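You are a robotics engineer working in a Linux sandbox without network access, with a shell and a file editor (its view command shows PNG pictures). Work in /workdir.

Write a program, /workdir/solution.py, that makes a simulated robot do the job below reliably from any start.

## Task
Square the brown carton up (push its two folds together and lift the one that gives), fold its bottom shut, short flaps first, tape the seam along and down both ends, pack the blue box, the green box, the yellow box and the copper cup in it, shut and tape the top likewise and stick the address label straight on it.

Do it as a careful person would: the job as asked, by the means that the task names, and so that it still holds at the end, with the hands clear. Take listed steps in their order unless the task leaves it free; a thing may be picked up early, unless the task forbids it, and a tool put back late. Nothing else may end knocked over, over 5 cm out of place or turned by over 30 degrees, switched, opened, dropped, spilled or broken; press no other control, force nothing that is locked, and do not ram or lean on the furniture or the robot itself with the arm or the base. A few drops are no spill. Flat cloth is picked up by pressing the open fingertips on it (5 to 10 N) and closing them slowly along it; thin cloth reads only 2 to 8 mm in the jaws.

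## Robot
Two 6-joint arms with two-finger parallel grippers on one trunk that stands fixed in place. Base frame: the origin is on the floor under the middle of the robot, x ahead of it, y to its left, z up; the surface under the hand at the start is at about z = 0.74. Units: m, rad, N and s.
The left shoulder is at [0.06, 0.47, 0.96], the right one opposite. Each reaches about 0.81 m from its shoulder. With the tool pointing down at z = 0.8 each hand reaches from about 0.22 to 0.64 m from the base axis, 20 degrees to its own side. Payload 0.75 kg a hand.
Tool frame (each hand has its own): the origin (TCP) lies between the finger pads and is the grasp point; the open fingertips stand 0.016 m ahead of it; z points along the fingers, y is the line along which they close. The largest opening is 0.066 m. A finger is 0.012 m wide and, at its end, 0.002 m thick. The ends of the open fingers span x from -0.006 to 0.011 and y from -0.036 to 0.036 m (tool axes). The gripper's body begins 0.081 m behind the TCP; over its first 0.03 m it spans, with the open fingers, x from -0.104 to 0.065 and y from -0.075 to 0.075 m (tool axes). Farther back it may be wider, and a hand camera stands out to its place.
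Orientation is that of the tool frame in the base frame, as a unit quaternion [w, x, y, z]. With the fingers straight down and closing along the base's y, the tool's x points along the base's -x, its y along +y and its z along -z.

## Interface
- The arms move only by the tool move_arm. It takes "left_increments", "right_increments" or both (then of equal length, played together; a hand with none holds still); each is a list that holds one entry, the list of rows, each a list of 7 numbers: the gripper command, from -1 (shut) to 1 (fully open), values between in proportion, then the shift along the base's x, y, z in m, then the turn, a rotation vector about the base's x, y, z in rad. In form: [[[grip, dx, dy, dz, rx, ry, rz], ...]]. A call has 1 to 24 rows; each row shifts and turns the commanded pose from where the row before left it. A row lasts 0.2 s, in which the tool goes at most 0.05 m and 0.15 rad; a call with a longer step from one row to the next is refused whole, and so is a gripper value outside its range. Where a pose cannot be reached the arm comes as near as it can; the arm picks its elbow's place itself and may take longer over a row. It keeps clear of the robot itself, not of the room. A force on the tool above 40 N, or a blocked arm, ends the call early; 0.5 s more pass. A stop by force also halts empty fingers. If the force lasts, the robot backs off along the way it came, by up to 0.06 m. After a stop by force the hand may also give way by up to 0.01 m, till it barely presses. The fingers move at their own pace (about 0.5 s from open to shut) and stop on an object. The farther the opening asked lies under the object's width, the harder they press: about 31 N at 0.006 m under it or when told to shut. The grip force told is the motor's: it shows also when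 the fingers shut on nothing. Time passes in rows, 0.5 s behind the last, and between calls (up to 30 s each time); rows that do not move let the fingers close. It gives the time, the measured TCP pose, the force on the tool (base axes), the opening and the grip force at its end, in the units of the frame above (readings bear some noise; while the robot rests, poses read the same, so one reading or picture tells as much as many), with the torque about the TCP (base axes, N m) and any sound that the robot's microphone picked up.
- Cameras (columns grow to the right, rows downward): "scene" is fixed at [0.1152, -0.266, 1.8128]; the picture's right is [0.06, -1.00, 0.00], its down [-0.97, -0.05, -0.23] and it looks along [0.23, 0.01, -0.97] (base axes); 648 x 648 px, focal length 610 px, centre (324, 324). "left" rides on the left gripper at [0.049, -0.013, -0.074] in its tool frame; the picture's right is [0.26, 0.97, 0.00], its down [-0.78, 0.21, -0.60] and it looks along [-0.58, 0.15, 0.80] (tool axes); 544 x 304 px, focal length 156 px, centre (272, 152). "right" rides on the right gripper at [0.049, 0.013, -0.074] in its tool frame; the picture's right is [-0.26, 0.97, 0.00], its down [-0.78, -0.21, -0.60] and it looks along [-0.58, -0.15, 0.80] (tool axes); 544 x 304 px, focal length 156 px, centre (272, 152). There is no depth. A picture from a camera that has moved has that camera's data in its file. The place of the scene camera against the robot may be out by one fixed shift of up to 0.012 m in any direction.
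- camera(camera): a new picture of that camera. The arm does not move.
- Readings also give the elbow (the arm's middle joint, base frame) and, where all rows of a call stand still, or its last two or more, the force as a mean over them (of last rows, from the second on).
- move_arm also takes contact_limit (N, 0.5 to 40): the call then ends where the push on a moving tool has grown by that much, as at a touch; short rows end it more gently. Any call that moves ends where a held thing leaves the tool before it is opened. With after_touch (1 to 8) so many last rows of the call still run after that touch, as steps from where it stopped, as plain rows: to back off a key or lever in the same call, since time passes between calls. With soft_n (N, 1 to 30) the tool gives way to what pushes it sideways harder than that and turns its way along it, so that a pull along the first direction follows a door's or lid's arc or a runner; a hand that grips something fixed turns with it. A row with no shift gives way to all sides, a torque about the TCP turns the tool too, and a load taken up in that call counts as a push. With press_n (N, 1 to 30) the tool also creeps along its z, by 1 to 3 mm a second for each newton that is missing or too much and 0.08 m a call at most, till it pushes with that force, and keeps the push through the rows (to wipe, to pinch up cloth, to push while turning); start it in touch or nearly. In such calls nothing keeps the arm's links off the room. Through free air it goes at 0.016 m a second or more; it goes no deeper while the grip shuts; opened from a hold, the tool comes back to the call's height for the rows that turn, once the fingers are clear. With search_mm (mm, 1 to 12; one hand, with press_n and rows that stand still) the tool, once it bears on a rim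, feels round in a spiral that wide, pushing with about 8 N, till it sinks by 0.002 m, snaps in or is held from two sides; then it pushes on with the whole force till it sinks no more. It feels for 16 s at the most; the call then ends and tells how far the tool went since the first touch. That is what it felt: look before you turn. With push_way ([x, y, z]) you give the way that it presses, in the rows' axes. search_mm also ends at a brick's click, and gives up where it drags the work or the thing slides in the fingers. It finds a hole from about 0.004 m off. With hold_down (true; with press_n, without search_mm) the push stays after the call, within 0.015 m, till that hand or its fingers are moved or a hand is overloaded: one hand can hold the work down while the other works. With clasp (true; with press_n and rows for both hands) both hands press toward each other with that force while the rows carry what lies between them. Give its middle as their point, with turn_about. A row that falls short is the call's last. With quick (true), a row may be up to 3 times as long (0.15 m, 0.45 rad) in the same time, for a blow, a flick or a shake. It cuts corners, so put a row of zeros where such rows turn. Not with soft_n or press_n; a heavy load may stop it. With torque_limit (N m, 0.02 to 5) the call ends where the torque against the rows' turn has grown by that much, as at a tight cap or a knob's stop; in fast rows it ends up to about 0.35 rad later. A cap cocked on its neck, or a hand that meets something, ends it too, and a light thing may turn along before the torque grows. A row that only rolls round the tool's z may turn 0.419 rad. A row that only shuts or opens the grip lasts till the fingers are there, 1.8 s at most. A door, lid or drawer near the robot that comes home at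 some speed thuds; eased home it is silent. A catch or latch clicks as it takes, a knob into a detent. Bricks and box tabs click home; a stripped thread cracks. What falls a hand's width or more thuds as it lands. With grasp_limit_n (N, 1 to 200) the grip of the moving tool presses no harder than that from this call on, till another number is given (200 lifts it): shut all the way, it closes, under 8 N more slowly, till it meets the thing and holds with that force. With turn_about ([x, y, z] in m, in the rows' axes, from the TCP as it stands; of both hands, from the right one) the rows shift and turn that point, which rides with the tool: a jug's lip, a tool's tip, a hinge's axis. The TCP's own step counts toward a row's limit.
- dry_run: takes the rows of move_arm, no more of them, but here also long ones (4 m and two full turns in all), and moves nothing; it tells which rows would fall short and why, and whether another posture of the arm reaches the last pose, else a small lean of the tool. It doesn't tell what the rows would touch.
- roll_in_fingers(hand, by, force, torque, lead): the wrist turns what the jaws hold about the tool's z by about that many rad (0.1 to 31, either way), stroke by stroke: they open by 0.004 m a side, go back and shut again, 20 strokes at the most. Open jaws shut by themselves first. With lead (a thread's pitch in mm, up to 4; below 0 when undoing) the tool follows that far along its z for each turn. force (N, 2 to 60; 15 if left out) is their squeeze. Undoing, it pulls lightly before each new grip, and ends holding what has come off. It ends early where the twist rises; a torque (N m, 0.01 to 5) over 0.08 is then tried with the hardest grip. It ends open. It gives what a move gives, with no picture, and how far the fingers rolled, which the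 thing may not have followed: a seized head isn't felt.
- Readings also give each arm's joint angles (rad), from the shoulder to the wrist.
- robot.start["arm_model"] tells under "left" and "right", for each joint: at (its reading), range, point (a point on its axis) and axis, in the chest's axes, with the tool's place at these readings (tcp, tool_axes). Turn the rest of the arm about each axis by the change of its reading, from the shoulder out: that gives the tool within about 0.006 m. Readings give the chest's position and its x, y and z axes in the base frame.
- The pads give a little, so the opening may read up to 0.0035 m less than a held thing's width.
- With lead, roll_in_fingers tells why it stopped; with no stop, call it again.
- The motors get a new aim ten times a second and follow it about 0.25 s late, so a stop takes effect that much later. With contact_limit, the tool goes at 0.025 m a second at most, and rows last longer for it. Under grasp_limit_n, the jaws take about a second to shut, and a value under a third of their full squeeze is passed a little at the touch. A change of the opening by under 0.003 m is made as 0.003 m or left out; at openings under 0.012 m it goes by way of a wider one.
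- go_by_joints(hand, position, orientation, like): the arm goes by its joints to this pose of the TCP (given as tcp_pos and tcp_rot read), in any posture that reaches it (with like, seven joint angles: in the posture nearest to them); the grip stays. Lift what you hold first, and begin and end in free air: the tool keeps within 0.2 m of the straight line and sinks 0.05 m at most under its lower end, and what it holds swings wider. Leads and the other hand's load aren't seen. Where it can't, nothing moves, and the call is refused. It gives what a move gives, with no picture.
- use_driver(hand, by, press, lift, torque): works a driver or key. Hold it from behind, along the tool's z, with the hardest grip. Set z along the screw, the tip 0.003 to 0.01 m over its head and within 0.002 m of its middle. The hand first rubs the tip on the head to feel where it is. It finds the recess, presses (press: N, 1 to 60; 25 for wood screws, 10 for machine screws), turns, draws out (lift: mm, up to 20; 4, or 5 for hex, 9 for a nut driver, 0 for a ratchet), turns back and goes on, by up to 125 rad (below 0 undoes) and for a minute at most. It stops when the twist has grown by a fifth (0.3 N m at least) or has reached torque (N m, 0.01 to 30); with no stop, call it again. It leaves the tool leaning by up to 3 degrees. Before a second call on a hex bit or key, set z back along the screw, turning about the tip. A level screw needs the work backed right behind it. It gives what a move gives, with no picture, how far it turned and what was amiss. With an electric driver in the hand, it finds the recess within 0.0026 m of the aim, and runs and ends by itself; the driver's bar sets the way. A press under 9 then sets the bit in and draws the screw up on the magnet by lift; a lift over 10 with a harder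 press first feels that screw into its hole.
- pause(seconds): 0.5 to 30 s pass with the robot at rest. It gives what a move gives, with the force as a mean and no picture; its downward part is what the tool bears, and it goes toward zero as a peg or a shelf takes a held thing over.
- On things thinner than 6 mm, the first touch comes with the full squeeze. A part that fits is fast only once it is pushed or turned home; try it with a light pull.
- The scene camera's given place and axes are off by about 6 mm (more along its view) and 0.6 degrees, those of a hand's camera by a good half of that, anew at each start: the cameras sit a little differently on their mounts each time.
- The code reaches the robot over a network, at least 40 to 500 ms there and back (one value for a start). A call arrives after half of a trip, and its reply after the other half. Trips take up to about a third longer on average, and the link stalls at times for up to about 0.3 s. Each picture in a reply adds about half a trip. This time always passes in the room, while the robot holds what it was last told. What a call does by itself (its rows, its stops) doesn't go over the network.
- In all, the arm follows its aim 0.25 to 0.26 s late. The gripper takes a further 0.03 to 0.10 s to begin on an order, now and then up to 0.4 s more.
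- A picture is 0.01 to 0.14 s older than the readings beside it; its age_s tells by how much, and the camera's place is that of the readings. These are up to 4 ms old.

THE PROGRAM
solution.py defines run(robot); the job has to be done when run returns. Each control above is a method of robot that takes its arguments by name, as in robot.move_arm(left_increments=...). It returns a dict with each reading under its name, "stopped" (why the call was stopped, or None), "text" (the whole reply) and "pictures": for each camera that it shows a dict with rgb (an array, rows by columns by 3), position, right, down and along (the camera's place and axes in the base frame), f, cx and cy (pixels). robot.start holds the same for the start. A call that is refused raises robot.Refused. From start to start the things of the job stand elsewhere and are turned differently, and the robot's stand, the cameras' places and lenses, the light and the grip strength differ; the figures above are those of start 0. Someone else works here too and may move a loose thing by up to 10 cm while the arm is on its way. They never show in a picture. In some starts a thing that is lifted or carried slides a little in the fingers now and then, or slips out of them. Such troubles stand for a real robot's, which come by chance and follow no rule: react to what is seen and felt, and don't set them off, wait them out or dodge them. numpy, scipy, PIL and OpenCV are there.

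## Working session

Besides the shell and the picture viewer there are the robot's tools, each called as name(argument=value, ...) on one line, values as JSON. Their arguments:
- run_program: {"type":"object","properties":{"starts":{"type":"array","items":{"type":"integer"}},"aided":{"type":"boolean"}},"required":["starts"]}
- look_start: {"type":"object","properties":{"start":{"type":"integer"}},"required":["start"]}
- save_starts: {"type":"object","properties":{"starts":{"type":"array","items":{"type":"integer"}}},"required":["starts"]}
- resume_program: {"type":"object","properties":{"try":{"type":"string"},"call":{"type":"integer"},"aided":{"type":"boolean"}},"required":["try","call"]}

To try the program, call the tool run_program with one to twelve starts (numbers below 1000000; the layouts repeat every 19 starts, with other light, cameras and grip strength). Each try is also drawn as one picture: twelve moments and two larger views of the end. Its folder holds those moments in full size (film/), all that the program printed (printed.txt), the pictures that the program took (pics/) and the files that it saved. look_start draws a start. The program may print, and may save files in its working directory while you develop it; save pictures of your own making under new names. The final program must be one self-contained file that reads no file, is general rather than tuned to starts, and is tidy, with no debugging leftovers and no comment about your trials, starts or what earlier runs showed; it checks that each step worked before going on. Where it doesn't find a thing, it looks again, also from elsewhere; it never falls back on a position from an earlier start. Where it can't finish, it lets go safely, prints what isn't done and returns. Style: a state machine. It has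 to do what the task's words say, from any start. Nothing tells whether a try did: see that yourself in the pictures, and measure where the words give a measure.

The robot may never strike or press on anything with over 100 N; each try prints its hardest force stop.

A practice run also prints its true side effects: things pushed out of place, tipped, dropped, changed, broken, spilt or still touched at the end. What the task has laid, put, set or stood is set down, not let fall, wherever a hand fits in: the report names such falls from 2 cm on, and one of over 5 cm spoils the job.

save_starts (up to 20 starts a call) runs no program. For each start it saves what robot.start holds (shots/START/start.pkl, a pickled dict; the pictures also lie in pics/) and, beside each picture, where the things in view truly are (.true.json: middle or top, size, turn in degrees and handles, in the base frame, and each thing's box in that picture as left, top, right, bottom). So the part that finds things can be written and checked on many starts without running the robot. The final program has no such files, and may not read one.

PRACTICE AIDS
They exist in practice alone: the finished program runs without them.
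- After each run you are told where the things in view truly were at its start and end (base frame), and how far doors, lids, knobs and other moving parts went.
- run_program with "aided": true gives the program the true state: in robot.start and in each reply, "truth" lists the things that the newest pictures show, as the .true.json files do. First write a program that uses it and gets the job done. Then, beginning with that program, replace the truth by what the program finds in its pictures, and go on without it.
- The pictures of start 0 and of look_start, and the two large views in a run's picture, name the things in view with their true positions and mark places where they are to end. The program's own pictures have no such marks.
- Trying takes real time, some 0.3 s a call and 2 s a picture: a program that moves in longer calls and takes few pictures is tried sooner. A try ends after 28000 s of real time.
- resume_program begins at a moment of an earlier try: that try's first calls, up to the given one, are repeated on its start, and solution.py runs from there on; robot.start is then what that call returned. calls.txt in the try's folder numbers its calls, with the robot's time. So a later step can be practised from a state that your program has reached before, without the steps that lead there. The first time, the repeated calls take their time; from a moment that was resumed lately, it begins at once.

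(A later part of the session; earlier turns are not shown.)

```bash
cd /workdir; cat src/58_squaring.py
```

```text
# ---------------------------------------------------------------- squaring

# Angles of the walls: they gape enough for a finger; a flap can be pinched; the fold has been cracked;
# they can be pushed on without a fence; the fence must go; they stay square after.
GAPING, OPEN, CRACKED, RAISED, FENCE_UNTIL, OVERBENT = 11, 35, 54, 62, 85, 135
LIFT_ANGLES = (2, 6, 10, 14, 18, 24, 32, 42, 54, 66, 76, 85, 95, 105, 115, 125, 135)
FENCE_GAP, CRACKING_FORCE = 0.005, 13
# Half the length and width of the flat carton, and how far from its middle it bears on the table.
FLAT_HALF, GYRATION = ((INNER_LENGTH + INNER_WIDTH) / 2, HALF_HEIGHT + FLAP), 0.13
Squaring = namedtuple("Squaring", "place frame overbent fence lifter")


def table_frame(carton):
    """For the carton on its front wall: the frame on the table under the left fold, with x towards the right fold."""
    return planar(*apply(carton.T, X * -INNER_LENGTH / 2)[:2], bearing(carton.T[:3, 0]))


def angles_between(low, high):
    return [angle for angle in LIFT_ANGLES if low < angle <= high]


def lifter_pose(frame, angle, flip, overdrive=0.0, astride=True):
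    """The open right hand at the right fold, at an angle (degrees) of the walls. It is either astride the fold,
    with one finger beside the wall and the other just over the top, or has a fingertip in the crease."""
    tilt, below = (22, 0.015) if astride else (15, 0.0005)
    R = leaning(-X, rad(tilt)) @ turn(Z * flip * math.pi / 2)
    fold = vec(INNER_LENGTH + INNER_WIDTH * math.cos(rad(angle)), 0, CARD + INNER_WIDTH * math.sin(rad(angle)))
    outwards = np.interp(angle, (2, 90), (0, CARD)) - below * math.tan(rad(min(tilt, 90 - angle)))
    tip = fold + vec(outwards - overdrive, 0, -below)
    return frame @ tips_at(tip + R[:, 1] * np.sign(R[2, 1]) * FULL_OPENING / 2, R)


def plan_fence(arm, carton, frame, solids):
    """How the shut left hand stands on the table as a stop for the left fold: first with the edge of its fingertips
    as high as the crease, so that a push opens the fold, then leaning back out of the wall's way."""
    paths, costs, along = [], [], frame[:3, 0]
    risen = Solids(carton.as_if(angle=rad(FENCE_UNTIL)).boxes())
    for skew, tilt in itertools.product(rad([0, -15, 15, -30, 30, -45, 45]), rad([45, 52, 58])):
        first, last = (frame @ tips_at(X * -FENCE_GAP + Z * 0.01 * math.sin(lean) - R @ X * -0.0055, R)
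                       for lean in (tilt if deg(carton.angle) > GAPING else rad(20), tilt) for R in [leaning(heading(skew), lean)])
        if arm.hand_gap(last, risen, 0) > 0.008:
            paths.append([moved(first, Z * 0.05), first, last, moved(last, Z * 0.012 - along * 0.029),
                          moved(last, Z * 0.06 - last[:3, 2] * 0.015 - along * 0.05)])
            costs.append(0.4 * abs(skew) + 0.3 * tilt)
    return arm.choose(paths, np.array(costs), solids, 0)


def plan_lifter(arm, carton, frame, overbent, solids):
    start, paths = deg(carton.angle), []
    for flip in (1, -1):
        behind = lifter_pose(frame, start, flip, -0.01, start > GAPING)
        paths.append([moved(behind, Z * 0.06), behind] + [lifter_pose(frame, angle, flip) for angle in angles_between(max(start, GAPING), overbent)])
    return arm.choose(paths, 0, solids, FULL_OPENING)


def plan_squaring(body, carton, solids, least, overbent):
    """How the hands raise the walls, with no fence if these stand high enough; None if no plan scores the least."""
    needs_fence = carton.angle < rad(RAISED)
    rising = [box for angle in (14, 24, 42, 76, 105, overbent) if rad(angle) > carton.angle for box in carton.as_if(angle=rad(angle)).boxes()]
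    if solids.gap(rising) < 0.009 + 0.02 * least:
        return None
    for aside in (0, -0.035):
        frame = table_frame(carton) @ pose(Y * aside)
        lifter = plan_lifter(body.right, carton, frame, overbent, solids)
        fence = plan_fence(body.left, carton, frame, solids) if lifter and needs_fence else None
        if lifter and lifter.score > least + 0.25 and (not needs_fence or fence and fence.score > least - 3 * abs(aside)):
            return Squaring(carton.T, frame, overbent, fence, lifter)
    return None


def squaring_place(bench, solids):
    """The plan for the nearest pose of the carton in which it can be squared with ease, or else at all; or None.
    It is turned only if need be. Where room is short, the walls are first raised by less and the carton is moved again."""
    body, carton, now = bench.body, bench.carton, bearing(bench.carton.T[:3, 0])
    places = [resting(x, y, yaw, ON_FRONT) for x, y, yaw in itertools.product(
        np.arange(max(0.325, bench.near_edge + 0.09), 0.5, 0.015), np.arange(-0.26, 0.02, 0.01), [now, *rad([-100, -93, -86, -79, -72])])]
    places.sort(key=lambda T: np.linalg.norm(flat(T[:3, 3] - carton.T[:3, 3])) + 0.3 * (abs(turn_between(carton.T, T)) > 0.01))
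    places = [T for T in places if solids.gap(carton.as_if(T).boxes()) > 0.004]
    for least, margin, overbent in (0.15, 0.01, OVERBENT), (0.05, 0.005, OVERBENT), (0.05, 0.005, 115), (0.05, 0.005, 95), (-0.1, 0, 95):
        def plan_at(T):
            return plan_squaring(body, carton.as_if(T, carton.angle if deg(carton.angle) > OPEN else FLAT), solids, least, overbent)

        plan = plan_squaring(body, carton, solids, least - 0.1, overbent) or next((
            plan_at(T) for T in places if all(plan_at(moved(T, Y * off)) for off in (0, margin, -margin))
            and clear_path(carton, slide_path(carton, T), solids) > margin / 3), None)
        if plan:
            return plan
    return None


def squaring_room(bench, plan):
    """The boxes that the carton, on its way and when it rises, and the left arm take up."""
    carton = bench.carton
    return ([box for T in slide_path(carton, plan.place) for box in carton.as_if(T).boxes()]
            + carton.as_if(plan.place, rad(plan.overbent)).boxes()
            + [box for q in (plan.fence.joints[1:3] if plan.fence else []) for box in bench.body.left.boxes(q)])


def swing_round(bench, spin):
    """Turn the flat carton by a push against its rim near a corner; pressed from above it would only follow straight.
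    It turns about a point beyond its middle. False if there is no room for that."""
    body, carton, solids = bench.body, bench.carton, bench.solids(bench.carton)
    middle, best = table_frame(carton) @ pose(X * FLAT_HALF[0]), None
    for side, (spot, inwards) in itertools.product((1, -1), ((vec(0.14, -FLAT_HALF[1], 0), Y), (vec(-FLAT_HALF[0], -0.08, 0), X))):
        mirror = side * vec(np.sign(spin), 1, 1)
        spot, inwards = apply(middle, spot * mirror), middle[:3, :3] @ (inwards * mirror)
        lever = np.cross(spot - middle[:3, 3], inwards)[2]
        pivot = middle[:3, 3] + np.cross(Z, inwards) * GYRATION ** 2 / lever
        arc = np.array([swung(np.eye(4), pivot, Z * angle) for angle in np.linspace(0, spin, 2 + int(abs(spin) / 0.07))])
        if clear_path(carton, arc @ carton.T, solids) < 0.006:
            continue
        touches = [tips_at(spot - inwards * 0.005 + Z * (0.003 + 0.006 * math.sin(tilt)), leaning(turn(Z * skew) @ -inwards, tilt) @ turn(Z * flip))
                   for skew, tilt, flip in itertools.product(rad([0, -45, 45, -80, 80]), rad([5, 20, 35]), (0, math.pi))]
        paths = [[moved(T, Z * 0.06 - inwards * 0.012), moved(T, -inwards * 0.012), *arc @ T, moved(arc[-1] @ T, Z * 0.06 - inwards * 0.015)]
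                 for T in touches]
        for arm in body.arms:
            choice = arm.choose(paths, 0.02 / abs(lever), solids, 0)
            if choice and (best is None or choice.score > best[1].score):
                best = arm, choice, arc[-1] @ carton.T
    if best:
        arm, choice, goal = best
        bench.park(body.other(arm))
        body.reach(arm, choice, 0, bench.solids())
        bench.confirm(carton)
        for T in choice.poses[1:]:
            body.go({arm: T}, pace=0.01, fix=2, within=0.002)
        carton.T = goal
    return bool(best)


def shift_carton(bench, goal):
    """Take a step towards having the carton, which lies on its front wall, at the goal; False if the hands cannot."""
    body, carton = bench.body, bench.carton
    if deg(carton.angle) <= OPEN:
        spin = turn_between(carton.T, goal)
        return abs(spin) > 0.03 and swing_round(bench, spin) or slide(bench, body.right, carton, goal)
    for arm in body.right, body.left:
        plan = plan_pinch(arm, carton, goal, bench.solids(carton))
        if plan:
            pinch_and_lead(bench, arm, plan[0], goal)
            return True
    return False


def crack_open(bench, frame, flip, fence):
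    """Push the folds together with a fingertip in the crease, lift it and let it sink back; the tube then gapes.
    Any higher, the crease would close on the fingertip."""
    body, arm, start, along = bench.body, bench.body.right, deg(bench.carton.angle), frame[:3, 0]
    for overdrive in (-0.013, -0.006, 0.002):
        body.go({arm: lifter_pose(frame, start, flip, overdrive, False)}, pace=0.003, fix=2, within=0.0007, loose=along)
    body.press(arm, -along, CRACKING_FORCE, wait=6)
    for angle in np.repeat(angles_between(start, 14), 2):
        body.press(arm, -along, CRACKING_FORCE, [lifter_pose(frame, angle, flip, 0, False)], wait=0)
    given_way = (lifter_pose(frame, 14, flip, 0, False) - arm.aim)[:3, 3] @ along
    for angle in angles_between(14, CRACKED):
        overdrive = given_way - np.interp(angle, (14, 24, 42), (0, 0.005, 0.018))
        body.go({arm: lifter_pose(frame, angle, flip, overdrive, False)}, pace=0.008, fix=1, within=0.002, loose=along)
    body.go({body.left: moved(fence.poses[2], Z * -0.005)}, spin=0.06)
    for angle, overdrive in (42, 0), (30, -0.003), (20, -0.008), (18, -0.025):
        body.go({arm: lifter_pose(frame, angle, flip, overdrive, False)}, pace=0.01, fix=1, within=0.003)
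    bench.carton.angle = rad(16)
    bench.glance()
    if deg(bench.carton.angle) < GAPING:
        raise Setback("the folds do not give")


def raise_walls(bench, plan):
    """Push the folds together, lift the right one and bend the walls past square for a while."""
    body, carton = bench.body, bench.carton
    left, right = body.arms
    _, frame, overbent, fence, lifter = plan
    along, flip = frame[:3, 0], (1, -1)[lifter.index]
    if fence:
        body.reach(left, fence, 0, bench.solids())
        body.go({left: moved(fence.poses[1], Z * 0.004)}, pace=0.01, fix=2)
        body.go({left: moved(fence.poses[1], Z * -0.003)}, pace=0.003, fix=1, loose=Z)
    body.reach(right, lifter, FULL_OPENING, bench.solids())
    bench.confirm(carton)
    body.go({right: moved(lifter.poses[1], Z * 0.004)}, pace=0.01, fix=2)
    if fence:
        frame, carton.T = moved(frame, -along * FENCE_GAP), moved(carton.T, -along * FENCE_GAP)
    if deg(carton.angle) <= GAPING:
        crack_open(bench, frame, flip, fence)
    start = deg(carton.angle)
    body.go({right: lifter_pose(frame, start, flip, -0.012)}, pace=0.01, fix=2, within=0.002)
    for angle in [start] + angles_between(start, FENCE_UNTIL):
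        # The hand sinks till its upper finger is on the top, which keeps the carton from tipping over the fence.
        overdrive, sunk = (np.interp(angle, (24, 50), span) for span in ((0.01, 0.004), (0, 0.009)))
        body.go({right: lifter_pose(frame, angle, flip, overdrive) @ pose(Z * sunk)}, pace=0.008, fix=1, within=0.002, loose=along)
    carton.angle = max(carton.angle, rad(FENCE_UNTIL))
    body.press(right, -Z, 14, wait=10, hold_down=True)
    if fence:
        body.go({left: list(fence.poses[3:])}, pace=0.01)
        bench.park(left)
    body.press(right, -Z, 12, wait=4, hold_down=True)
    if right.tip[2] < apply(lifter_pose(frame, deg(carton.angle), flip), FINGERTIP)[2] - 0.019:
        raise Setback("the carton has slipped from under the hand")
    arc = angles_between(deg(carton.angle), overbent)
    body.press(right, -Z, 10, [lifter_pose(frame, angle, flip, 0.004) for angle in arc], wait=1, pace=0.004, hold_down=True)
    body.call("pause", seconds=20)
    for angle in arc[-2::-1] + [FENCE_UNTIL]:
        body.go({right: lifter_pose(frame, angle, flip, -0.004)}, pace=0.012, fix=1, within=0.003)
    body.go({right: [moved(right.aim, along * 0.02 + Z * height) for height in (0.006, 0.065)]}, fix=1, within=0.005)
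```

```bash
cd /workdir; cat src/00_head.py src/10_geometry.py src/20_arm.py src/30_body.py
```

```text
"""Sets up a flat carton, tapes its bottom, packs it, tapes its top and labels it."""
import contextlib
import copy
import itertools
import math
import re
from collections import Counter, namedtuple

import cv2
import numpy as np
from scipy.ndimage import uniform_filter
from scipy.spatial import ConvexHull
from scipy.spatial.transform import Rotation
# ---------------------------------------------------------------- geometry

X, Y, Z = np.eye(3)
TABLE = 0.74
rad, deg = np.radians, np.degrees


def vec(*values):
    return np.array(values, float)


def unit(v):
    return v / np.linalg.norm(v, axis=-1, keepdims=True)


def flat(v):
    return v * vec(1, 1, 0)


def heading(angle):
    return vec(math.cos(angle), math.sin(angle), 0)


def bearing(v):
    return math.atan2(v[1], v[0])


def wrap(angle, period=2 * math.pi):
    return (angle + period / 2) % period - period / 2


def turn(rotvec):
    return Rotation.from_rotvec(rotvec).as_matrix()


def turn_of(R):
    return Rotation.from_matrix(R).as_rotvec()


def pose(p=(0, 0, 0), R=np.eye(3)):
    T = np.eye(4)
    T[:3, :3], T[:3, 3] = R, p
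    return T


def planar(x, y, yaw, z=TABLE):
    return pose((x, y, z), turn(Z * yaw))


def moved(T, shift):
    return pose(T[:3, 3] + shift, T[:3, :3])


def swung(T, point, rotvec):
    """The pose T turned about a point."""
    R = turn(rotvec)
    return pose(point + R @ (T[:3, 3] - point), R @ T[:3, :3])


def apply(T, points):
    return np.asarray(points) @ T[:3, :3].T + T[:3, 3]


def axes(z, x=None, y=None):
    """Orientation with this z axis and its x (or y) axis as near as can be to the given one."""
    z = unit(z)
    x = unit(np.cross(y, z) if x is None else x - z * (x @ z))
    return np.column_stack([x, np.cross(z, x), z])


def leaning(direction, tilt):
    """Tool that points down and, by tilt, along a level direction, its fingers closing level."""
    s, c = math.sin(tilt), math.cos(tilt)
    return axes(direction * s - Z * c, x=-direction * c - Z * s)


def tips_at(point, R):
    """Tool pose that has the middle between its fingertips at the point."""
    return pose(point - R @ FINGERTIP, R)


def turn_between(A, B):
    """By how much the x axis of B is turned to the left of that of A, seen from above."""
    return wrap(bearing(B[:3, 0]) - bearing(A[:3, 0]))


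def between(A, B, count):
    """count poses in even steps from A (left out) to B."""
    part = np.arange(1, count + 1)[:, None] / count
    out = np.tile(np.eye(4), (count, 1, 1))
    out[:, :3, :3] = turn(part * turn_of(B[:3, :3] @ A[:3, :3].T)) @ A[:3, :3]
    out[:, :3, 3] = A[:3, 3] + part * (B[:3, 3] - A[:3, 3])
    return out


def steps(A, B, pace, spin):
    """How many steps of at most pace (m) and spin (rad) lead from A to B."""
    shift = np.linalg.norm(B[:3, 3] - A[:3, 3])
    angle = math.acos(np.clip((np.sum(A[:3, :3] * B[:3, :3]) - 1) / 2, -1, 1))
    return max(1, math.ceil(max(shift / pace, angle / spin) - 1e-6))


def densify(path, pace=0.025, spin=0.15):
    return np.concatenate([[path[0]]] + [between(A, B, steps(A, B, pace, spin)) for A, B in zip(path, path[1:])])


class Solids:
    """Boxes, each a (pose, half sizes), that distances are measured to."""

    def __init__(self, boxes):
        self.boxes = list(boxes)

    def __add__(self, boxes):
        return Solids(self.boxes + list(boxes))

    def distance(self, points):
        nearest = np.full(points.shape[:-1], 1.0)
        for T, half in self.boxes:
            out = np.abs((points - T[:3, 3]) @ T[:3, :3]) - half
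            gap = np.sqrt((np.maximum(out, 0) ** 2).sum(-1)) + np.minimum(out.max(-1), 0)
            nearest = np.minimum(nearest, gap)
        return nearest

    def gap(self, boxes):
        """Least distance to other boxes, judged by points all through them."""
        points = [apply(T, list(itertools.product(*(np.linspace(-h, h, 2 + int(h / 0.012)) for h in half)))) for T, half in boxes]
        return self.distance(np.concatenate(points)).min()


def placed(T, boxes):
    return [(T @ B, half) for B, half in boxes]
# ---------------------------------------------------------------- arms

SIDES = ("left", "right")
FINGERTIP = vec(0.003, 0, 0.016)
FULL_OPENING = 0.066
JOINT_LOW = vec(-3.054, -1.815, 0.035, -3.054, -1.8326, -3.054)
JOINT_HIGH = vec(3.054, 1.2217, 3.1067, 3.054, 2.199, 3.054)
ELBOW, FOREARM, HAND_LENGTH = vec(0.0596, 0, 0.3), 0.3, 0.2
UPPER_ARM, ELBOW_SET = math.hypot(ELBOW[0], ELBOW[2]), math.atan2(ELBOW[0], ELBOW[2])

# The hand as balls (x, y, z, radius) in the tool frame; a finger's y counts from its pad.
FINGER_BALLS = np.array([
    (0, .002, .013, .003), (.007, .002, .013, .003), (-.002, .005, 0, .005), (.009, .005, 0, .005),
    (-.008, .011, -.02, .008), (.012, .011, -.02, .008), (-.014, .017, -.045, .011), (.017, .017, -.045, .011),
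    (-.009, .017, -.065, .011), (.009, .017, -.065, .011)])
BODY_BALLS = np.array(
    [(x, y, -.086, .013) for x in (-.009, .009) for y in (-.064, -.042, -.02, 0, .02, .042, .064)]
    + [(.025, y, -.097, .006) for y in (-.07, -.035, .035, .07)]
    + [(-.1, y, -.111, .014) for y in (-.01, .01)] + [(-.079, y, -.122, .015) for y in (-.01, .01)]
    + [(-.012, 0, -.115, .026), (-.05, 0, -.124, .014), (0, 0, -.15, .033), (0, 0, -.19, .035)])
FINGER_COUNT = 2 * len(FINGER_BALLS)
NO_LOAD = np.zeros((0, 4))
CHANCE = np.random.default_rng(1)
Choice = namedtuple("Choice", "score index poses joints")


def best_of(choices):
    return max(filter(None, choices), key=lambda choice: choice.score, default=None)


def least_score(choices):
    return min(choice.score if choice else -np.inf for choice in choices)


def about(axis, angles):
    """Rotations about the y (1) or z (2) axis."""
    R = np.zeros(np.shape(angles) + (3, 3))
    i, j = (axis + 1) % 3, (axis + 2) % 3
    R[..., axis, axis] = 1
    R[..., i, i] = R[..., j, j] = np.cos(angles)
    R[..., j, i] = np.sin(angles)
    R[..., i, j] = -np.sin(angles)
    return R


class Arm:
    """Kinematics, shape and command state of one arm. Poses are true ones, unless they are called read or told."""

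    def __init__(self, side):
        self.side = side
        self.sign = 1 if side == "right" else -1
        self.base = self.read_base = pose((0.06, -0.47 * self.sign, 0.96))
        self.offsets = np.zeros(6)
        self.home = None
        self.opening = FULL_OPENING
        self.load, self.held = NO_LOAD, None
        self.read_joints = self.read_pose = self.told = self.aim = None
        self.lead = np.zeros(6)
        self.width = self.force = self.moment = None

    @property
    def shoulder(self):
        return self.base[:3, 3]

    def chain(self, q):
        """Tool pose and elbow for joint angles (..., 6)."""
        q = np.asarray(q)
        upper = self.base[:3, :3] @ about(2, self.sign * q[..., 0]) @ about(1, q[..., 1])
        fore = upper @ about(1, q[..., 2])
        elbow = self.shoulder + upper @ ELBOW
        T = np.zeros(q.shape[:-1] + (4, 4))
        T[..., :3, :3] = fore @ about(2, self.sign * q[..., 3]) @ about(1, q[..., 4]) @ about(2, self.sign * q[..., 5])
        T[..., :3, 3] = elbow + FOREARM * fore[..., 2] + HAND_LENGTH * T[..., :3, 2]
        T[..., 3, 3] = 1
        return T, elbow

    def forward(self, q):
        return self.chain(q)[0]

    def reading(self, read_joints):
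        """The tool pose as the robot reckons it."""
        return self.read_base @ np.linalg.inv(self.base) @ self.forward(read_joints)

    def inverse(self, T, flipped):
        """Joint angles for poses (..., 4, 4) with the wrist bent one way or the other, and the reach to spare."""
        T = np.linalg.inv(self.base) @ T
        wrist = T[..., :3, 3] - HAND_LENGTH * T[..., :3, 2]
        reach = np.linalg.norm(wrist, axis=-1)
        bend = np.arccos(np.clip((reach ** 2 - UPPER_ARM ** 2 - FOREARM ** 2) / (2 * UPPER_ARM * FOREARM), -1, 1))
        swing = np.arctan2(wrist[..., 1], wrist[..., 0])
        pitch = (np.arctan2(np.hypot(wrist[..., 0], wrist[..., 1]), wrist[..., 2]) - ELBOW_SET
                 - np.arctan2(FOREARM * np.sin(bend), UPPER_ARM + FOREARM * np.cos(bend)))
        M = np.swapaxes(about(2, swing) @ about(1, pitch + bend + ELBOW_SET), -1, -2) @ T[..., :3, :3]
        s = -1 if flipped else 1
        q = np.stack([self.sign * swing, pitch, bend + ELBOW_SET,
                      self.sign * np.arctan2(s * M[..., 1, 2], s * M[..., 0, 2]),
                      s * np.arccos(np.clip(M[..., 2, 2], -1, 1)),
                      self.sign * np.arctan2(s * M[..., 2, 1], -s * M[..., 2, 0])], -1)
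        return q, UPPER_ARM + FOREARM - reach

    def follow(self, poses, flipped):
        """Joint paths for pose paths (..., n, 4, 4), and how much room (rad) each keeps to the arm's limits."""
        q, spare = self.inverse(poses, flipped)
        q = np.unwrap(q, axis=-2)
        read = q - self.offsets
        room = np.minimum(np.minimum(read - JOINT_LOW, JOINT_HIGH - read).min(-1), np.abs(read[..., 4]) - 0.15)
        return q, np.minimum(room, np.minimum(spare - 0.012, 0.45 - spare) * 10).min(-1)

    @property
    def joints(self):
        return self.read_joints + self.offsets

    @property
    def parked(self):
        return np.abs(self.read_joints - self.home).max() < 0.2

    @property
    def flipped(self):
        return self.read_joints[4] < 0

    def true_pose(self, read_joints, read_pose):
        return self.forward(read_joints + self.offsets) @ np.linalg.inv(self.reading(read_joints)) @ read_pose

    @property
    def pose(self):
        return self.true_pose(self.read_joints, self.read_pose)

    @property
    def tip(self):
        return apply(self.pose, FINGERTIP)

    def as_read(self, poses):
        """The poses to tell the robot so that the tool truly gets to these."""
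        q, _ = self.inverse(poses, self.flipped)
        return self.reading(q - self.offsets) @ np.linalg.inv(self.forward(q)) @ poses

    def hand_balls(self, opening=None):
        half = (self.opening if opening is None else opening) / 2
        finger = FINGER_BALLS + vec(0, half, 0, 0)
        camera = [(.052, .013 * self.sign, -.082, .013), (.032, .008 * self.sign, -.085, .006)]
        return np.vstack([finger, finger * vec(1, -1, 1, 1), BODY_BALLS, camera])

    def balls(self, q, opening=None, load=NO_LOAD):
        """Centres (..., n, 3) and radii (n) of the balls that make up hand, load and links; the fingers come first."""
        T, elbow = self.chain(q)
        hand = np.vstack([self.hand_balls(opening), load])
        centres = hand[:, :3] @ np.swapaxes(T[..., :3, :3], -1, -2) + T[..., None, :3, 3]
        wrist = T[..., :3, 3] - HAND_LENGTH * T[..., :3, 2]
        links = [wrist + (elbow - wrist) * part for part in np.linspace(0.1, 1, 7)]
        links += [elbow + (self.shoulder - elbow) * part for part in (0.25, 0.5)]
        radii = np.concatenate([hand[:, 3], np.linspace(0.036, 0.055, 7), [0.06, 0.06]])
        return np.concatenate([centres, np.stack(links, -2)], -2), radii

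    def clearance(self, q, solids, opening=None, load=NO_LOAD):
        """Least distance between the arm at joint angles (..., 6) and the solids or the table; fingers may come closer."""
        centres, radii = self.balls(q, opening, load)
        height = centres[..., 2] - TABLE
        height[..., :FINGER_COUNT] += 0.012
        return (np.minimum(solids.distance(centres), height) - radii).min(-1)

    def boxes(self, q=None, load=None):
        """Boxes round the hand and its links, for the other arm to keep clear of."""
        T, elbow = self.chain(self.joints if q is None else q)
        wrist = T[:3, 3] - HAND_LENGTH * T[:3, 2]
        half = self.opening / 2
        parts = [(pose((.003, 0, -.003)), (.013, half + .012, .019)), (pose((0, 0, -.048)), (.027, half + .027, .027)),
                 (pose((.005, 0, -.086)), (.026, .075, .014)), (pose((.045, .013 * self.sign, -.082)), (.02, .012, .012)),
                 (pose((-.07, 0, -.117)), (.045, .022, .022)), (pose((0, 0, -.16)), (.033, .033, .06))]
        parts += [(pose(ball[:3]), 0.8 * ball[3] * np.ones(3)) for ball in (self.load if load is None else load)]
        links = [(pose((a + b) / 2, axes(b - a, x=Z + 0.01 * X)), (.04, .05, np.linalg.norm(b - a) / 2 + .02))
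                 for a, b in ((wrist, elbow), (elbow, self.shoulder))]
        return placed(T, parts) + links

    def rate(self, paths, solids, opening=None, ways=(False, True), load=NO_LOAD):
        """For pose paths (m, n, 4, 4): scores up to 1 by room in the joints and clearance, and the joint paths."""
        scores, joints = np.full(len(paths), -np.inf), np.zeros(paths.shape[:2] + (6,))
        turned = np.arccos(np.clip(((paths[:, 1:, :3, :3] * paths[:, :-1, :3, :3]).sum((2, 3)) - 1) / 2, -1, 1))
        for flipped in ways:
            q, room = self.follow(paths, flipped)
            smooth = (np.abs(np.diff(q, axis=1)).max(2) - turned).max(1, initial=0) < 0.6
            able = np.flatnonzero((room > 0.08) & smooth)
            gap = self.clearance(q[able], solids, opening, load).min(1)
            score = np.where(gap > 0.004, np.minimum(np.minimum(room[able] / 0.3, gap / 0.018), 1), -np.inf)
            better = score > scores[able]
            scores[able[better]], joints[able[better]] = score[better], q[able[better]]
        return scores, joints

    def choose(self, paths, costs, solids, opening=None, ways=(False, True), load=NO_LOAD):
        """The path with the best score less cost; None if none will do."""
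        if not len(paths):
            return None
        paths = np.array(paths)
        scores, joints = self.rate(paths, solids, opening, ways, load)
        i = np.argmax(scores - costs)
        return Choice((scores - costs)[i], i, paths[i], joints[i]) if np.isfinite((scores - costs)[i]) else None

    def hand_gap(self, poses, solids, opening=None):
        """Least distance between the solids and the hand, its fingers' ends left out, at poses (..., 4, 4)."""
        hand = self.hand_balls(opening)
        hand = hand[hand[:, 2] < -0.03]
        centres = hand[:, :3] @ np.swapaxes(poses[..., :3, :3], -1, -2) + poses[..., None, :3, 3]
        return (solids.distance(centres) - hand[:, 3]).min(-1)

    def route(self, goal, solids):
        """Joint waypoints from here to the goal that keep clear of the solids, or None."""
        start = self.joints
        ends = np.minimum(self.clearance(np.array([start, goal]), solids, load=self.load) - 0.002, 0.025)

        def free(a, b):
            q = np.linspace(a, b, 2 + int(np.abs(b - a).max() / 0.04))
            away = [np.linalg.norm(self.forward(q)[:, :3, 3] - self.forward(end)[:3, 3], axis=1) for end in (start, goal)]
            need = np.minimum(np.minimum(ends[0] + 0.15 * away[0], ends[1] + 0.15 * away[1]), 0.025)
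            return (self.clearance(q, solids, load=self.load) >= need).all()

        def raised(q, height):
            return q - vec(0, height / 0.45, 0, 0, 0, 0)

        options = [[goal]] + [[raised(start, a), raised(goal, b), goal]
                              for a, b in ((.08, .08), (.2, .08), (.08, .2), (.2, .2), (.35, .35))]
        for _ in range(150):
            one, two = (raised(start + (goal - start) * part, CHANCE.uniform(0, 0.3)) + CHANCE.normal(0, 0.25, 6)
                        for part in (CHANCE.uniform(0, 0.4), CHANCE.uniform(0.6, 1)))
            options.append([one, two, goal])
        for option in options:
            option = [np.clip(q, JOINT_LOW + 0.12, JOINT_HIGH - 0.12) for q in option[:-1]] + [goal]
            if start[4] * goal[4] > 0 and any(q[4] * np.sign(goal[4]) < 0.2 for q in option[:-1]):
                continue
            if all(free(a, b) for a, b in zip([start] + option, option)):
                return option
        return None
# ---------------------------------------------------------------- motion

# An arm that pushes harder than this is not corrected any further that way.
HARD_PUSH = 24


class Setback(Exception):
    """A step did not go as planned; the state machine looks again and retries."""


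class Body:
    """Moves the two arms and corrects for their sag by the readings."""

    def __init__(self, robot):
        self.robot = robot
        self.left, self.right = Arm("left"), Arm("right")
        self.arms = (self.left, self.right)
        self.heard = []
        self.note(robot.start)
        self.rebase(*self.arms)

    def note(self, reply):
        for arm in self.arms:
            if arm.side + "_tcp_pos" not in reply:
                continue
            w, x, y, z = reply[arm.side + "_tcp_rot"]
            arm.read_pose = pose(reply[arm.side + "_tcp_pos"], Rotation.from_quat([x, y, z, w]).as_matrix())
            arm.read_joints = np.delete(np.array(reply[arm.side + "_joint angles"], float), 2)
            arm.width = reply[arm.side + "_grip_width"]
            arm.force = np.array(reply[arm.side + "_wrist_force"])
            arm.moment = np.array(reply[arm.side + "_moment"])
        for line in reply.get("text", "").splitlines():
            if line.startswith("heard"):
                self.heard += re.findall(r"\w+", line)[1:]

    def call(self, control, **arguments):
        try:
            reply = getattr(self.robot, control)(**arguments)
        except self.robot.Refused as refusal:
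            raise Setback(f"the robot refused: {refusal}") from refusal
        self.note(reply)
        return reply

    def other(self, arm):
        return self.right if arm is self.left else self.left

    @staticmethod
    def rebase(*arms):
        """Take the measured pose as the one that was asked for."""
        for arm in arms:
            arm.told, arm.aim, arm.lead = arm.read_pose, arm.pose, np.zeros(6)

    @staticmethod
    def row(arm, shift=np.zeros(3), spin=np.zeros(3)):
        return [float(value) for value in (2 * arm.opening / FULL_OPENING - 1, *shift, *spin)]

    def play(self, tracks, **options):
        """Lead the arms through equally many poses each. False if the robot ended it early."""
        rows = {}
        for arm, poses in tracks.items():
            told = arm.as_read(poses)
            told[:, :3, 3] += arm.lead[:3]
            told[:, :3, :3] = turn(arm.lead[3:]) @ told[:, :3, :3]
            before = np.concatenate([[arm.told], told[:-1]])
            rows[arm] = np.hstack([told[:, :3, 3] - before[:, :3, 3],
                                   turn_of(told[:, :3, :3] @ np.swapaxes(before[:, :3, :3], 1, 2))])
            arm.told, arm.aim = told[-1], poses[-1]
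        parts = np.ceil(np.max([np.maximum(np.linalg.norm(r[:, :3], axis=1) / 0.048, np.linalg.norm(r[:, 3:], axis=1) / 0.145)
                                for r in rows.values()], 0) + 1e-9).astype(int)
        rows = {arm: np.repeat(r / parts[:, None], parts, 0) for arm, r in rows.items()}
        for first in range(0, parts.sum(), 24):
            reply = self.call("move_arm", **options, **{
                arm.side + "_increments": [[self.row(arm, r[:3], r[3:]) for r in all_rows[first:first + 24]]]
                for arm, all_rows in rows.items()})
            if reply["stopped"] or "out of reach" in reply["text"]:
                self.rebase(*tracks)
                return False
        return True

    def move(self, goals, pace=0.02, spin=0.1, fix=0, within=0.001, loose=None, **options):
        """Move arms together through their waypoints, then correct them up to fix times, but not along loose."""
        paths = {arm: [arm.aim] + (list(goal) if isinstance(goal, list) else [goal]) for arm, goal in goals.items()}
        legs = range(len(next(iter(paths.values()))) - 1)
        counts = [max(steps(path[i], path[i + 1], pace, spin) for path in paths.values()) for i in legs]
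        tracks = {arm: np.concatenate([between(path[i], path[i + 1], counts[i]) for i in legs])
                  for arm, path in paths.items()}
        if not self.play(tracks, **options):
            return False
        for _ in range(fix):
            off = []
            for arm in goals:
                shift, angle = arm.aim[:3, 3] - arm.pose[:3, 3], turn_of(arm.aim[:3, :3] @ arm.pose[:3, :3].T)
                if loose is not None:
                    shift -= loose * (shift @ loose)
                if np.linalg.norm(arm.force) > HARD_PUSH:
                    shift -= unit(arm.force) * min(shift @ unit(arm.force), 0)
                if np.linalg.norm(shift) > within or np.linalg.norm(angle) > 0.02:
                    arm.lead = arm.lead + np.r_[shift, angle * (np.linalg.norm(angle) > 0.012)]
                    arm.lead[:3] *= min(1, 0.045 / np.linalg.norm(arm.lead[:3]).clip(1e-9))
                    off.append(arm)
            if off and not self.play({arm: arm.aim[None] for arm in off}):
                return False
        return True

    def go(self, goals, **options):
        """A move that has to run to its end."""
        if not self.move(goals, **options):
            raise Setback("a move was stopped")

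    def shift(self, shifts, **options):
        return self.move({arm: moved(arm.aim, shift) for arm, shift in shifts.items()}, **options)

    def grip(self, arm, opening, **options):
        arm.opening = opening
        self.play({arm: np.tile(arm.aim, (3, 1, 1))}, **options)

    def press(self, arm, way, force, goals=(), wait=4, pace=0.003, **options):
        """Push along way with a steady force, for wait rows at rest and then on, across way, through the goals."""
        goals = [moved(goal, way * ((arm.aim - goal)[:3, 3] @ way)) for goal in goals]
        poses = np.concatenate([np.tile(arm.aim, (wait, 1, 1)), densify([arm.aim, *goals], pace, 0.04)[1:]])
        done = self.play({arm: poses}, press_n=force, push_way=[float(value) for value in way], **options)
        self.rebase(arm)
        return done

    def clasp(self, goals, force, within):
        """Lead what both hands hold between them. The robot keeps up the squeeze; each call makes good what the last has missed."""
        axis = unit((goals[self.left] - goals[self.right])[:3, 3])
        for attempt in range(7):
            self.rebase(*self.arms)
            nearer = sum(arm.sign * (arm.aim - goal)[:3, 3] @ axis for arm, goal in goals.items()) / 2
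            if nearer > 0.009:
                raise Setback("there is nothing between the hands")
            aims = {arm: moved(goal, arm.sign * nearer * axis) for arm, goal in goals.items()}
            miss = max(np.linalg.norm((aims[arm] - arm.aim)[:3, 3]) for arm in goals)
            if attempt and (miss < within or max(np.linalg.norm(np.cross(arm.force, axis)) for arm in goals) > HARD_PUSH):
                break
            self.go(aims, pace=0.003, spin=0.025, press_n=force, clasp=True)
        if miss > 0.012:
            raise Setback("the hands are held back")

    def back_off(self, arm):
        """Draw the hand up and out of whatever it has met."""
        self.rebase(arm)
        self.shift({arm: Z * 0.02 - arm.aim[:3, 2] * 0.005}, pace=0.01)
        self.shift({arm: Z * 0.06 - flat(arm.aim[:3, 2]) * 0.02}, fix=1, within=0.005)

    def reach(self, arm, choice, opening, solids):
        """Go through free air to the first pose of a chosen path."""
        self.grip(arm, opening)
        self.travel(arm, choice.joints[0], solids)
        self.go({arm: choice.poses[0]}, fix=1, within=0.003)

    def travel(self, arm, goal, solids, gently=False):
        """Go through free air to the joint angles goal. Gently, the wrist has to stay bent the same way."""
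        route = arm.route(goal, solids + self.other(arm).boxes())
        if route is None:
            raise Setback(f"no free way for the {arm.side} arm")
        for a, b in zip([arm.joints] + route, route):
            if not gently:
                tool = arm.forward(np.linspace(a, b, 9))[:, :3, 3]
                bow = np.linalg.norm(tool - np.linspace(tool[0], tool[-1], 9), axis=1).max()
                went = [self.go_by_joints(arm, q) for q in np.linspace(a, b, 2 + int(math.sqrt(bow / 0.02)))[1:]]
                if went[-1]:
                    continue
                a = arm.joints
            if a[4] * b[4] < 0:
                raise Setback(f"the {arm.side} arm cannot bend its wrist over")
            self.go({arm: list(arm.forward(np.linspace(a, b, 2 + int(np.abs(b - a).max() / 0.07))[1:]))}, pace=0.03)

    def go_by_joints(self, arm, q):
        """False if the robot refuses."""
        read = q - arm.offsets
        T = arm.reading(read)
        try:
            reply = self.call("go_by_joints", hand=arm.side, position=T[:3, 3].tolist(),
                              orientation=np.roll(Rotation.from_matrix(T[:3, :3]).as_quat(), 1).tolist(),
                              like=np.insert(read, 2, 0).tolist())
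        except Setback:
            return False
        arm.told, arm.aim, arm.lead = T, arm.forward(q), np.zeros(6)
        if reply["stopped"]:
            self.rebase(arm)
            raise Setback(f"the {arm.side} arm was stopped on its way")
        return True
```

```bash
cd /workdir; cat src/40_things.py src/90_job.py
```

```text
# ---------------------------------------------------------------- things

# A colour: its bounds in hue, saturation and brightness (the table has 1), and the mix of red, green and blue
# that drops at the edge of something that has it.
Tint = namedtuple("Tint", "low high mix")
BROWN = Tint((18, 0.22, 0.12), (42, 1, 2), (1, 0, -1))
ORANGE = Tint((20, 0.55, 0.15), (42, 1, 2), (1, 0, -1))
COPPER = Tint((2, 0.2, 0.2), (27, 1, 2), (1.5, -1, -0.5))
RED = Tint((-20, 0.45, 0.2), (12, 1, 2), (1, -1, 0))
YELLOW = Tint((41, 0.35, 0.25), (62, 1, 2), (0.5, 0.5, -1))
SHADED_YELLOW = YELLOW._replace(low=(34, 0.38, 0.25))
GREEN = Tint((85, 0.18, 0.15), (165, 1, 2), (-1, 2, -1))
BLUE = Tint((190, 0.3, 0.15), (235, 1, 2), (-1, 0, 1))
WHITE = Tint((-60, 0, 0.68), (300, 0.16, 2), (0.3, 0.3, 0.3))
DARK = Tint((-60, 0, 0), (300, 0.33, 0.5), (-0.3, -0.3, -0.3))

# What a thing looks like is given in parts: a unit shape, the matrix that sizes and places it, and a colour.
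Part = namedtuple("Part", "hull M tint")
CUBE = ConvexHull(list(itertools.product((1, -1), repeat=3)))
DRUM, BOWL = (ConvexHull([heading(angle) * (1 if z > 0 else foot) + Z * z for angle in rad(np.arange(0, 360, 15)) for z in (1, -1)])
              for foot in (1, 0.82))


def part(T, half, tint=None, hull=CUBE):
    return Part(hull, T * np.append(half, 1), tint)


def corners(boxes):
    return np.concatenate([apply(T, CUBE.points * half) for T, half in boxes])


ROBOT_PLATE = (pose((-0.12, 0, 0.797)), (0.297, 0.6, 0.036))
ROBOT_POST = (pose((-0.29, 0, 1.2)), (0.09, 0.08, 0.5))
ARM_FEET = [(pose((0.06, y, 0.85)), (0.103, 0.08, 0.05)) for y in (0.47, -0.47)]


class Thing:
    """Something that stands on the table, as a box with x along its length. T is None till it has been seen."""

    yaws, least_match = range(0, 180, 10), 0.12

    def __init__(self, name, size, tint=None, round_=False):
        self.name, self.half, self.tint, self.round = name, np.array(size) / 2, tint, round_
        self.T, self.missed = None, False

    def at(self, x, y, yaw, floor=TABLE):
        return planar(x, y, yaw, floor + self.half[2])

    def guesses(self, x, y):
        """The poses that a search for it tries at a place."""
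        return [self.at(x, y, yaw) for yaw in rad(self.yaws)]

    def boxes(self):
        return [(self.T, self.half)]

    def parts(self):
        return [part(self.T, self.half, self.tint, BOWL if self.round else CUBE)]

    @property
    def top(self):
        """The middle of its upper side, in its own frame."""
        return Z * self.half[2]


def make_items():
    return [Thing("blue box", (0.105, 0.042, 0.032), BLUE), Thing("green box", (0.07, 0.052, 0.028), GREEN),
            Thing("yellow box", (0.06, 0.036, 0.024), YELLOW), Thing("copper cup", (0.052, 0.052, 0.042), COPPER, round_=True)]


LABEL_HALF = vec(0.057, 0.038, 0.0002)


class Feeder(Thing):
    """The label feeder; the label lies on top and stands out over its edge along x."""

    yaws, least_match = range(100, 260, 8), 0.5

    def __init__(self):
        super().__init__("label feeder", (0.118, 0.12, 0.075), DARK)

    @property
    def label(self):
        return self.T @ pose((0.026, 0, self.half[2]))

    def parts(self):
        return [part(self.T @ pose((-0.004, 0, 0)), (0.054, 0.0595, self.half[2]), DARK), part(self.label, LABEL_HALF, WHITE)]


HANDLE, ROLL, ROLLER = vec(-0.0885, -0.0163, 0), vec(0.037, 0.0085, 0), vec(0.1415, -0.0505, 0)
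HANDLE_HALF, ROLL_HALF, ROLLER_HALF = vec(0.0645, 0.01, 0.0145), vec(0.054, 0.054, 0.024), vec(0.012, 0.012, 0.026)


class Gun(Thing):
    """The tape gun; x points from its handle to its nose and z along the roll's axis."""

    yaws, least_match = range(-90, 90, 5), 0.6

    def __init__(self):
        super().__init__("tape gun", (0.307, 0.125, 0.058))
        self.home = self.hold = None

    def boxes(self):
        return placed(self.T, [(pose(HANDLE), HANDLE_HALF), (pose(ROLL), ROLL_HALF + Z * 0.005),
                               (pose((0.12, -0.035, 0)), vec(0.034, 0.028, 0.029))])

    def parts(self):
        return [part(self.T @ pose(HANDLE), HANDLE_HALF, RED), part(self.T @ pose(ROLL), ROLL_HALF, ORANGE, DRUM)]


class Leaflet(Thing):
    """The leaning leaflet, known by its two lowest pictures; its frame is in the middle of its foot."""

    yaws, least_match = range(-12, 13, 3), 0.25
    SHEET = pose(R=turn(Y * rad(24)))

    def __init__(self):
        super().__init__("leaflet", (0, 0.42, 0))

    def boxes(self):
        return [(self.T @ self.SHEET @ pose((0.05, 0, 0.15)), vec(0.055, 0.215, 0.155))]

    def parts(self):
        return [part(self.T @ self.SHEET @ pose((0, y, 0.051)), (0.001, 0.047, 0.035), BROWN) for y in (0.102, -0.1)]


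FINGER_END = ConvexHull([(x, y, z) for z, xs, ys in ((0.016, (-0.0026, 0.0075), (0.0006, 0.0024)),
                                                     (-0.012, (-0.0078, 0.0135), (0.0006, 0.0135))) for x in xs for y in ys])


class Fingers:
    """The ends of a hand's fingers as they stand now."""

    def __init__(self, arm):
        self.ends = [part(arm.pose @ pose(Y * side * arm.width / 2), (1, side, 1), DARK, FINGER_END) for side in (1, -1)]

    def parts(self):
        return self.ends


CARD, FLAP = 0.0034, 0.075
INNER_LENGTH, INNER_WIDTH = 0.22, 0.15
HALF_LENGTH, HALF_WIDTH, HALF_HEIGHT = INNER_LENGTH / 2 + CARD, INNER_WIDTH / 2 + CARD, 0.05
SHORT_HINGE, LONG_HINGE = vec(0.112, 0, 0.0475), vec(0, 0.0765, 0.0515)
BOTTOM, TOP = 1, -1
FLAPS = list(itertools.product((BOTTOM, TOP), (1, -1)))
FLAT, SQUARE = rad(2), rad(90)
# How the carton rests: its roll about the seam, and the height of its middle over the table.
WAYS = BOTTOM_UP, ON_FRONT, UPRIGHT, ON_BACK = (0, 0.1265), (90, HALF_WIDTH), (180, 0.052), (-90, HALF_WIDTH)


def resting(x, y, yaw, way):
    roll, height = way
    return planar(x, y, yaw, TABLE + height) @ pose(R=turn(X * rad(roll)))


class Carton:
    """Its frame has x along the seam, y from the front wall to the back wall and z towards the bottom.
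    The front wall keeps its place in that frame when the angle at the corners changes."""

    name, least_match, last_move = "carton", 0.4, ()

    def __init__(self, T=None, angle=SQUARE):
        self.T, self.angle, self.rigid = T, angle, False
        self.short = dict.fromkeys(FLAPS, 0.0)
        self.long = dict.fromkeys(FLAPS, 0.0)

    def guesses(self, x, y):
        if self.angle < rad(60):
            return [resting(x, y, yaw, ON_FRONT) for yaw in rad(range(-160, -20, 4))]
        return [resting(x, y, bearing(self.T[:3, 0]) + spin, self.way) for spin in rad(range(-80, 91, 10))]

    @property
    def least_bend(self):
        """Of the two upper long flaps."""
        return min(self.long[self.upper_end, side] for side in (1, -1))

    @property
    def shut(self):
        return self.least_bend > rad(75)

    @property
    def way(self):
        roll = math.atan2(self.T[2, 1], self.T[2, 2])
        return min(WAYS, key=lambda way: abs(wrap(rad(way[0]) - roll)))

    @property
    def upper_end(self):
        """The end that is up or, if the carton lies, the one that is to come up."""
        return TOP if self.way == UPRIGHT or self.way != BOTTOM_UP and self.rigid else BOTTOM

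    @property
    def seam_frame(self):
        """Frame in the middle of the upper opening, with x along the seam, away from the left arm."""
        x, y, z = apply(self.T, (heading(self.angle) - Y) * INNER_WIDTH / 2 + Z * LONG_HINGE * self.upper_end)
        return planar(x, y, wrap(bearing(self.T[:3, 0]) + rad(40), math.pi) - rad(40), z)

    @property
    def top(self):
        if self.shut:
            return Z * self.upper_end * (LONG_HINGE[2] + CARD / 2)
        return apply(self.wall(True, 1), (-0.07 * math.cos(self.angle), CARD / 2, 0))

    def set_flaps(self, flaps, angle):
        for side in (1, -1):
            flaps[self.upper_end, side] = angle

    def wall(self, long, side):
        """Frame in the middle of a wall, with x along it and y out of the carton."""
        across = heading(self.angle)
        middle = (across - Y) * INNER_WIDTH / 2 + side * (across * INNER_WIDTH if long else X * INNER_LENGTH) / 2
        out = side * (Y if long else np.cross(across, Z))
        return pose(middle + out * CARD / 2, axes(Z, y=out))

    def flap(self, long, end, side):
        """Frame in the middle of a flap's hinge, with x along it and z towards its free edge."""
        angle, hinge = (self.long[end, side], LONG_HINGE) if long else (self.short[end, side], SHORT_HINGE)
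        return self.wall(long, side) @ pose(Z * hinge[2] * end, turn(X * (angle if end == BOTTOM else math.pi - angle)))

    def shape(self):
        """Walls and flaps as boxes in the carton's frame."""
        boxes = []
        for long, side in itertools.product((True, False), (1, -1)):
            half = (INNER_LENGTH if long else INNER_WIDTH) / 2
            boxes.append((self.wall(long, side), vec(half, CARD / 2, HALF_HEIGHT)))
            boxes += [(self.flap(long, end, side) @ pose(Z * FLAP / 2), vec(half - 0.002, CARD / 2, FLAP / 2)) for end in (BOTTOM, TOP)]
        return boxes

    def boxes(self):
        return placed(self.T, self.shape())

    def parts(self):
        return [part(T, half, BROWN) for T, half in self.boxes()]

    def with_flaps(self, long, near, far):
        """A copy whose upper long or short flaps stand at these angles."""
        other = self.as_if()
        (other.long if long else other.short).update({(self.upper_end, -1): near, (self.upper_end, 1): far})
        return other

    def as_if(self, T=None, angle=None):
        other = copy.deepcopy(self)
        other.T, other.angle = self.T if T is None else T, angle or self.angle
        return other
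# ---------------------------------------------------------------- the job

STEPS = ["square the carton", "fold and tape the bottom", "pack the carton", "fold and tape the top", "stick the label on"]
MOST_VISITS, MOST_SETBACKS = 24, 25


class Job:
    """The state machine. Each state looks, does what is still missing and names the next state."""

    def __init__(self, robot):
        self.body = Body(robot)
        self.bench = Bench(self.body)
        self.trued = self.steps_done = 0

    def run(self):
        state, visits, setbacks = "survey", Counter(), 0
        while state != "done":
            visits[state, self.steps_done] += 1
            if visits[state, self.steps_done] > MOST_VISITS or setbacks > MOST_SETBACKS:
                return self.give_up()
            try:
                state = getattr(self, state)()
            except Setback as setback:
                print(f"{state}: {setback}")
                setbacks += 1
                state = self.recover(state)
        print("The carton is packed, taped and labelled.")

    def survey(self):
        self.bench.survey()
        return "square"

    def square(self):
        bench, carton = self.bench, self.bench.carton
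        bench.refresh()
        if deg(carton.angle) > 85:
            self.steps_done = 1
            return "fold_short"
        plan = squaring_place(bench, bench.solids(carton, *bench.items))
        if plan is None:
            raise Setback("there is no room to square the carton")
        room = squaring_room(bench, plan)
        if store_one(bench, items_in(bench, room + [WORK_AREA]), room + [WORK_AREA]):
            return "square"
        if any(draw_nearer(bench, item) for item in bench.items if not within_reach(bench, item)):
            return "square"
        if items_in(bench, room):
            plan = squaring_place(bench, bench.solids(carton))
        if plan is None:
            clear_one(bench, room)
        elif plan.place is carton.T:
            raise_walls(bench, plan)
        elif not shift_carton(bench, plan.place):
            raise Setback("the carton cannot be drawn to its place")
        return "square"

    def labelling_worth(self, carton, solids):
        shut = carton.as_if()
        shut.set_flaps(shut.short, SQUARE)
        shut.set_flaps(shut.long, SQUARE)
        return 0.3 + least_score(plan_label(self.body.left, self.bench.feeder, shut, solids))

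    def sealing_worth(self, carton, solids):
        score = least_score(plan_long_flaps(self.body, carton, solids).values())
        if score > 0:
            score = min(score, least_score(plan_taping(self.body, carton, solids).values()))
        if score > 0 and carton.rigid:
            score = min(score, max(self.labelling_worth(carton, solids), 0.3))
        return score

    def folding_worth(self, carton, solids):
        score = least_score(plan_short_flaps(self.body, carton, solids).values())
        return score if score < 0.5 else min(score, 0.5 + max(self.sealing_worth(carton, solids), 0) / 2)

    def fold_short(self):
        bench, carton = self.bench, self.bench.carton
        bench.refresh()
        if not bring(bench, UPRIGHT if carton.rigid else BOTTOM_UP, (-90, -80, -70, -54, -48, -42), self.folding_worth):
            return "fold_short"
        if not carton.rigid and abs(deg(carton.angle) - 90.5) > 4 + self.trued:
            self.trued += 1
            true_up(bench)
            return "fold_short"
        fold_short_flaps(bench, plan_short_flaps(self.body, carton, bench.solids(carton, *bench.items)))
        return "fold_long"

    def fold_long(self):
        bench, carton = self.bench, self.bench.carton
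        bench.refresh()
        if not bring(bench, UPRIGHT if carton.rigid else BOTTOM_UP, range(-54, -29, 4), self.sealing_worth):
            return "fold_long"
        fold_long_flaps(bench, plan_long_flaps(self.body, carton, bench.solids(carton, *bench.items)))
        return "fetch_gun"

    def check_flaps(self):
        """Long flaps that have hardly been bent were jammed by the short ones."""
        bench = self.bench
        bench.park()
        if not bench.fit_flaps():
            bench.refresh()
        return "fold_long" if bench.carton.least_bend > rad(22) else "fold_short"

    def fetch_gun(self):
        take_gun(self.bench)
        return "tape"

    def tape(self):
        set_swing(self.bench)
        strip = Strip(self.bench)
        strip.up_the_wall()
        strip.along_the_top()
        strip.down_the_wall()
        strip.cut()
        return "return_gun"

    def return_gun(self):
        self.bench.park(self.body.left)
        lay_gun(self.bench)
        return "check_tape"

    def check_tape(self):
        bench, carton = self.bench, self.bench.carton
        bench.park()
        bench.fit_flaps()
        if not seam_is_taped(bench.refresh(), carton) or min(tab_length(bench, arm) for arm in self.body.arms) < 0.03:
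            return "fold_long"
        self.steps_done += 1
        if carton.rigid:
            return "label"
        carton.rigid = True
        return "pack"

    def packing_worth(self, carton, solids):
        if carton.T[1, 3] > PACKING_LEFTMOST:
            return -np.inf
        return least_score(plan_packing(self.body.right, item, carton, solids) for item in make_items())

    def pack(self):
        bench = self.bench
        view = bench.refresh()
        if bench.carton.way == UPRIGHT and is_packed(bench, view, bench.items[0]):
            bench.items.pop(0)
        if not bench.items:
            self.steps_done = 3
            return "fold_short"
        if bring(bench, UPRIGHT, range(-30, 11, 8), self.packing_worth):
            pack(bench, bench.items[0])
        return "pack"

    def label(self):
        bench, carton = self.bench, self.bench.carton
        bench.refresh()
        if not bring(bench, UPRIGHT, range(-60, -29, 10), self.labelling_worth):
            return "label"
        taking, laying = plan_label(self.body.left, bench.feeder, carton, bench.solids(carton))
        take_label(bench, taking)
        lay_label(bench, laying)
        return "press_label"

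    def press_label(self):
        bench = self.bench
        view = bench.refresh()
        bench.label.T = label_place(bench.carton)
        if not bench.refine(bench.label, view):
            return "label"
        press_label(bench)
        return "finish"

    def finish(self):
        bench, gun = self.bench, self.bench.gun
        bench.refresh()
        if np.linalg.norm((gun.T - gun.home)[:3, 3]) < 0.035 and abs(wrap(bearing(gun.T[:3, 0]) - bearing(gun.home[:3, 0]))) < rad(22):
            return "done"
        take_gun(bench)
        lay_gun(bench)
        return "finish"

    def recover(self, state):
        """Free the hands after a setback, and name the state to go on with."""
        body, bench = self.body, self.bench
        with_gun = bench.gun.T is None and bench.gun.home is not None and holds_gun(body.right)
        if with_gun and state == "tape":
            with contextlib.suppress(Setback):
                body.back_off(body.right)
        if bench.gun.T is None and not with_gun:
            bench.gun.T = bench.gun.home
        for arm in body.arms:
            with contextlib.suppress(Setback):
                let_go(bench, arm, keep=with_gun and arm is body.right)
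        if with_gun and state != "finish":
            return "return_gun"
        if with_gun:
            with contextlib.suppress(Setback):
                lay_gun(bench)
        return {"fold_long": "check_flaps", "fetch_gun": "check_flaps", "tape": "check_flaps",
                "return_gun": "check_tape", "label": "press_label"}.get(state, state)

    def give_up(self):
        with contextlib.suppress(Setback):
            if self.recover("return_gun") == "return_gun":
                self.return_gun()
            self.bench.park()
        print("Not done:", "; ".join(STEPS[self.steps_done:]))


def run(robot):
    Job(robot).run()
```

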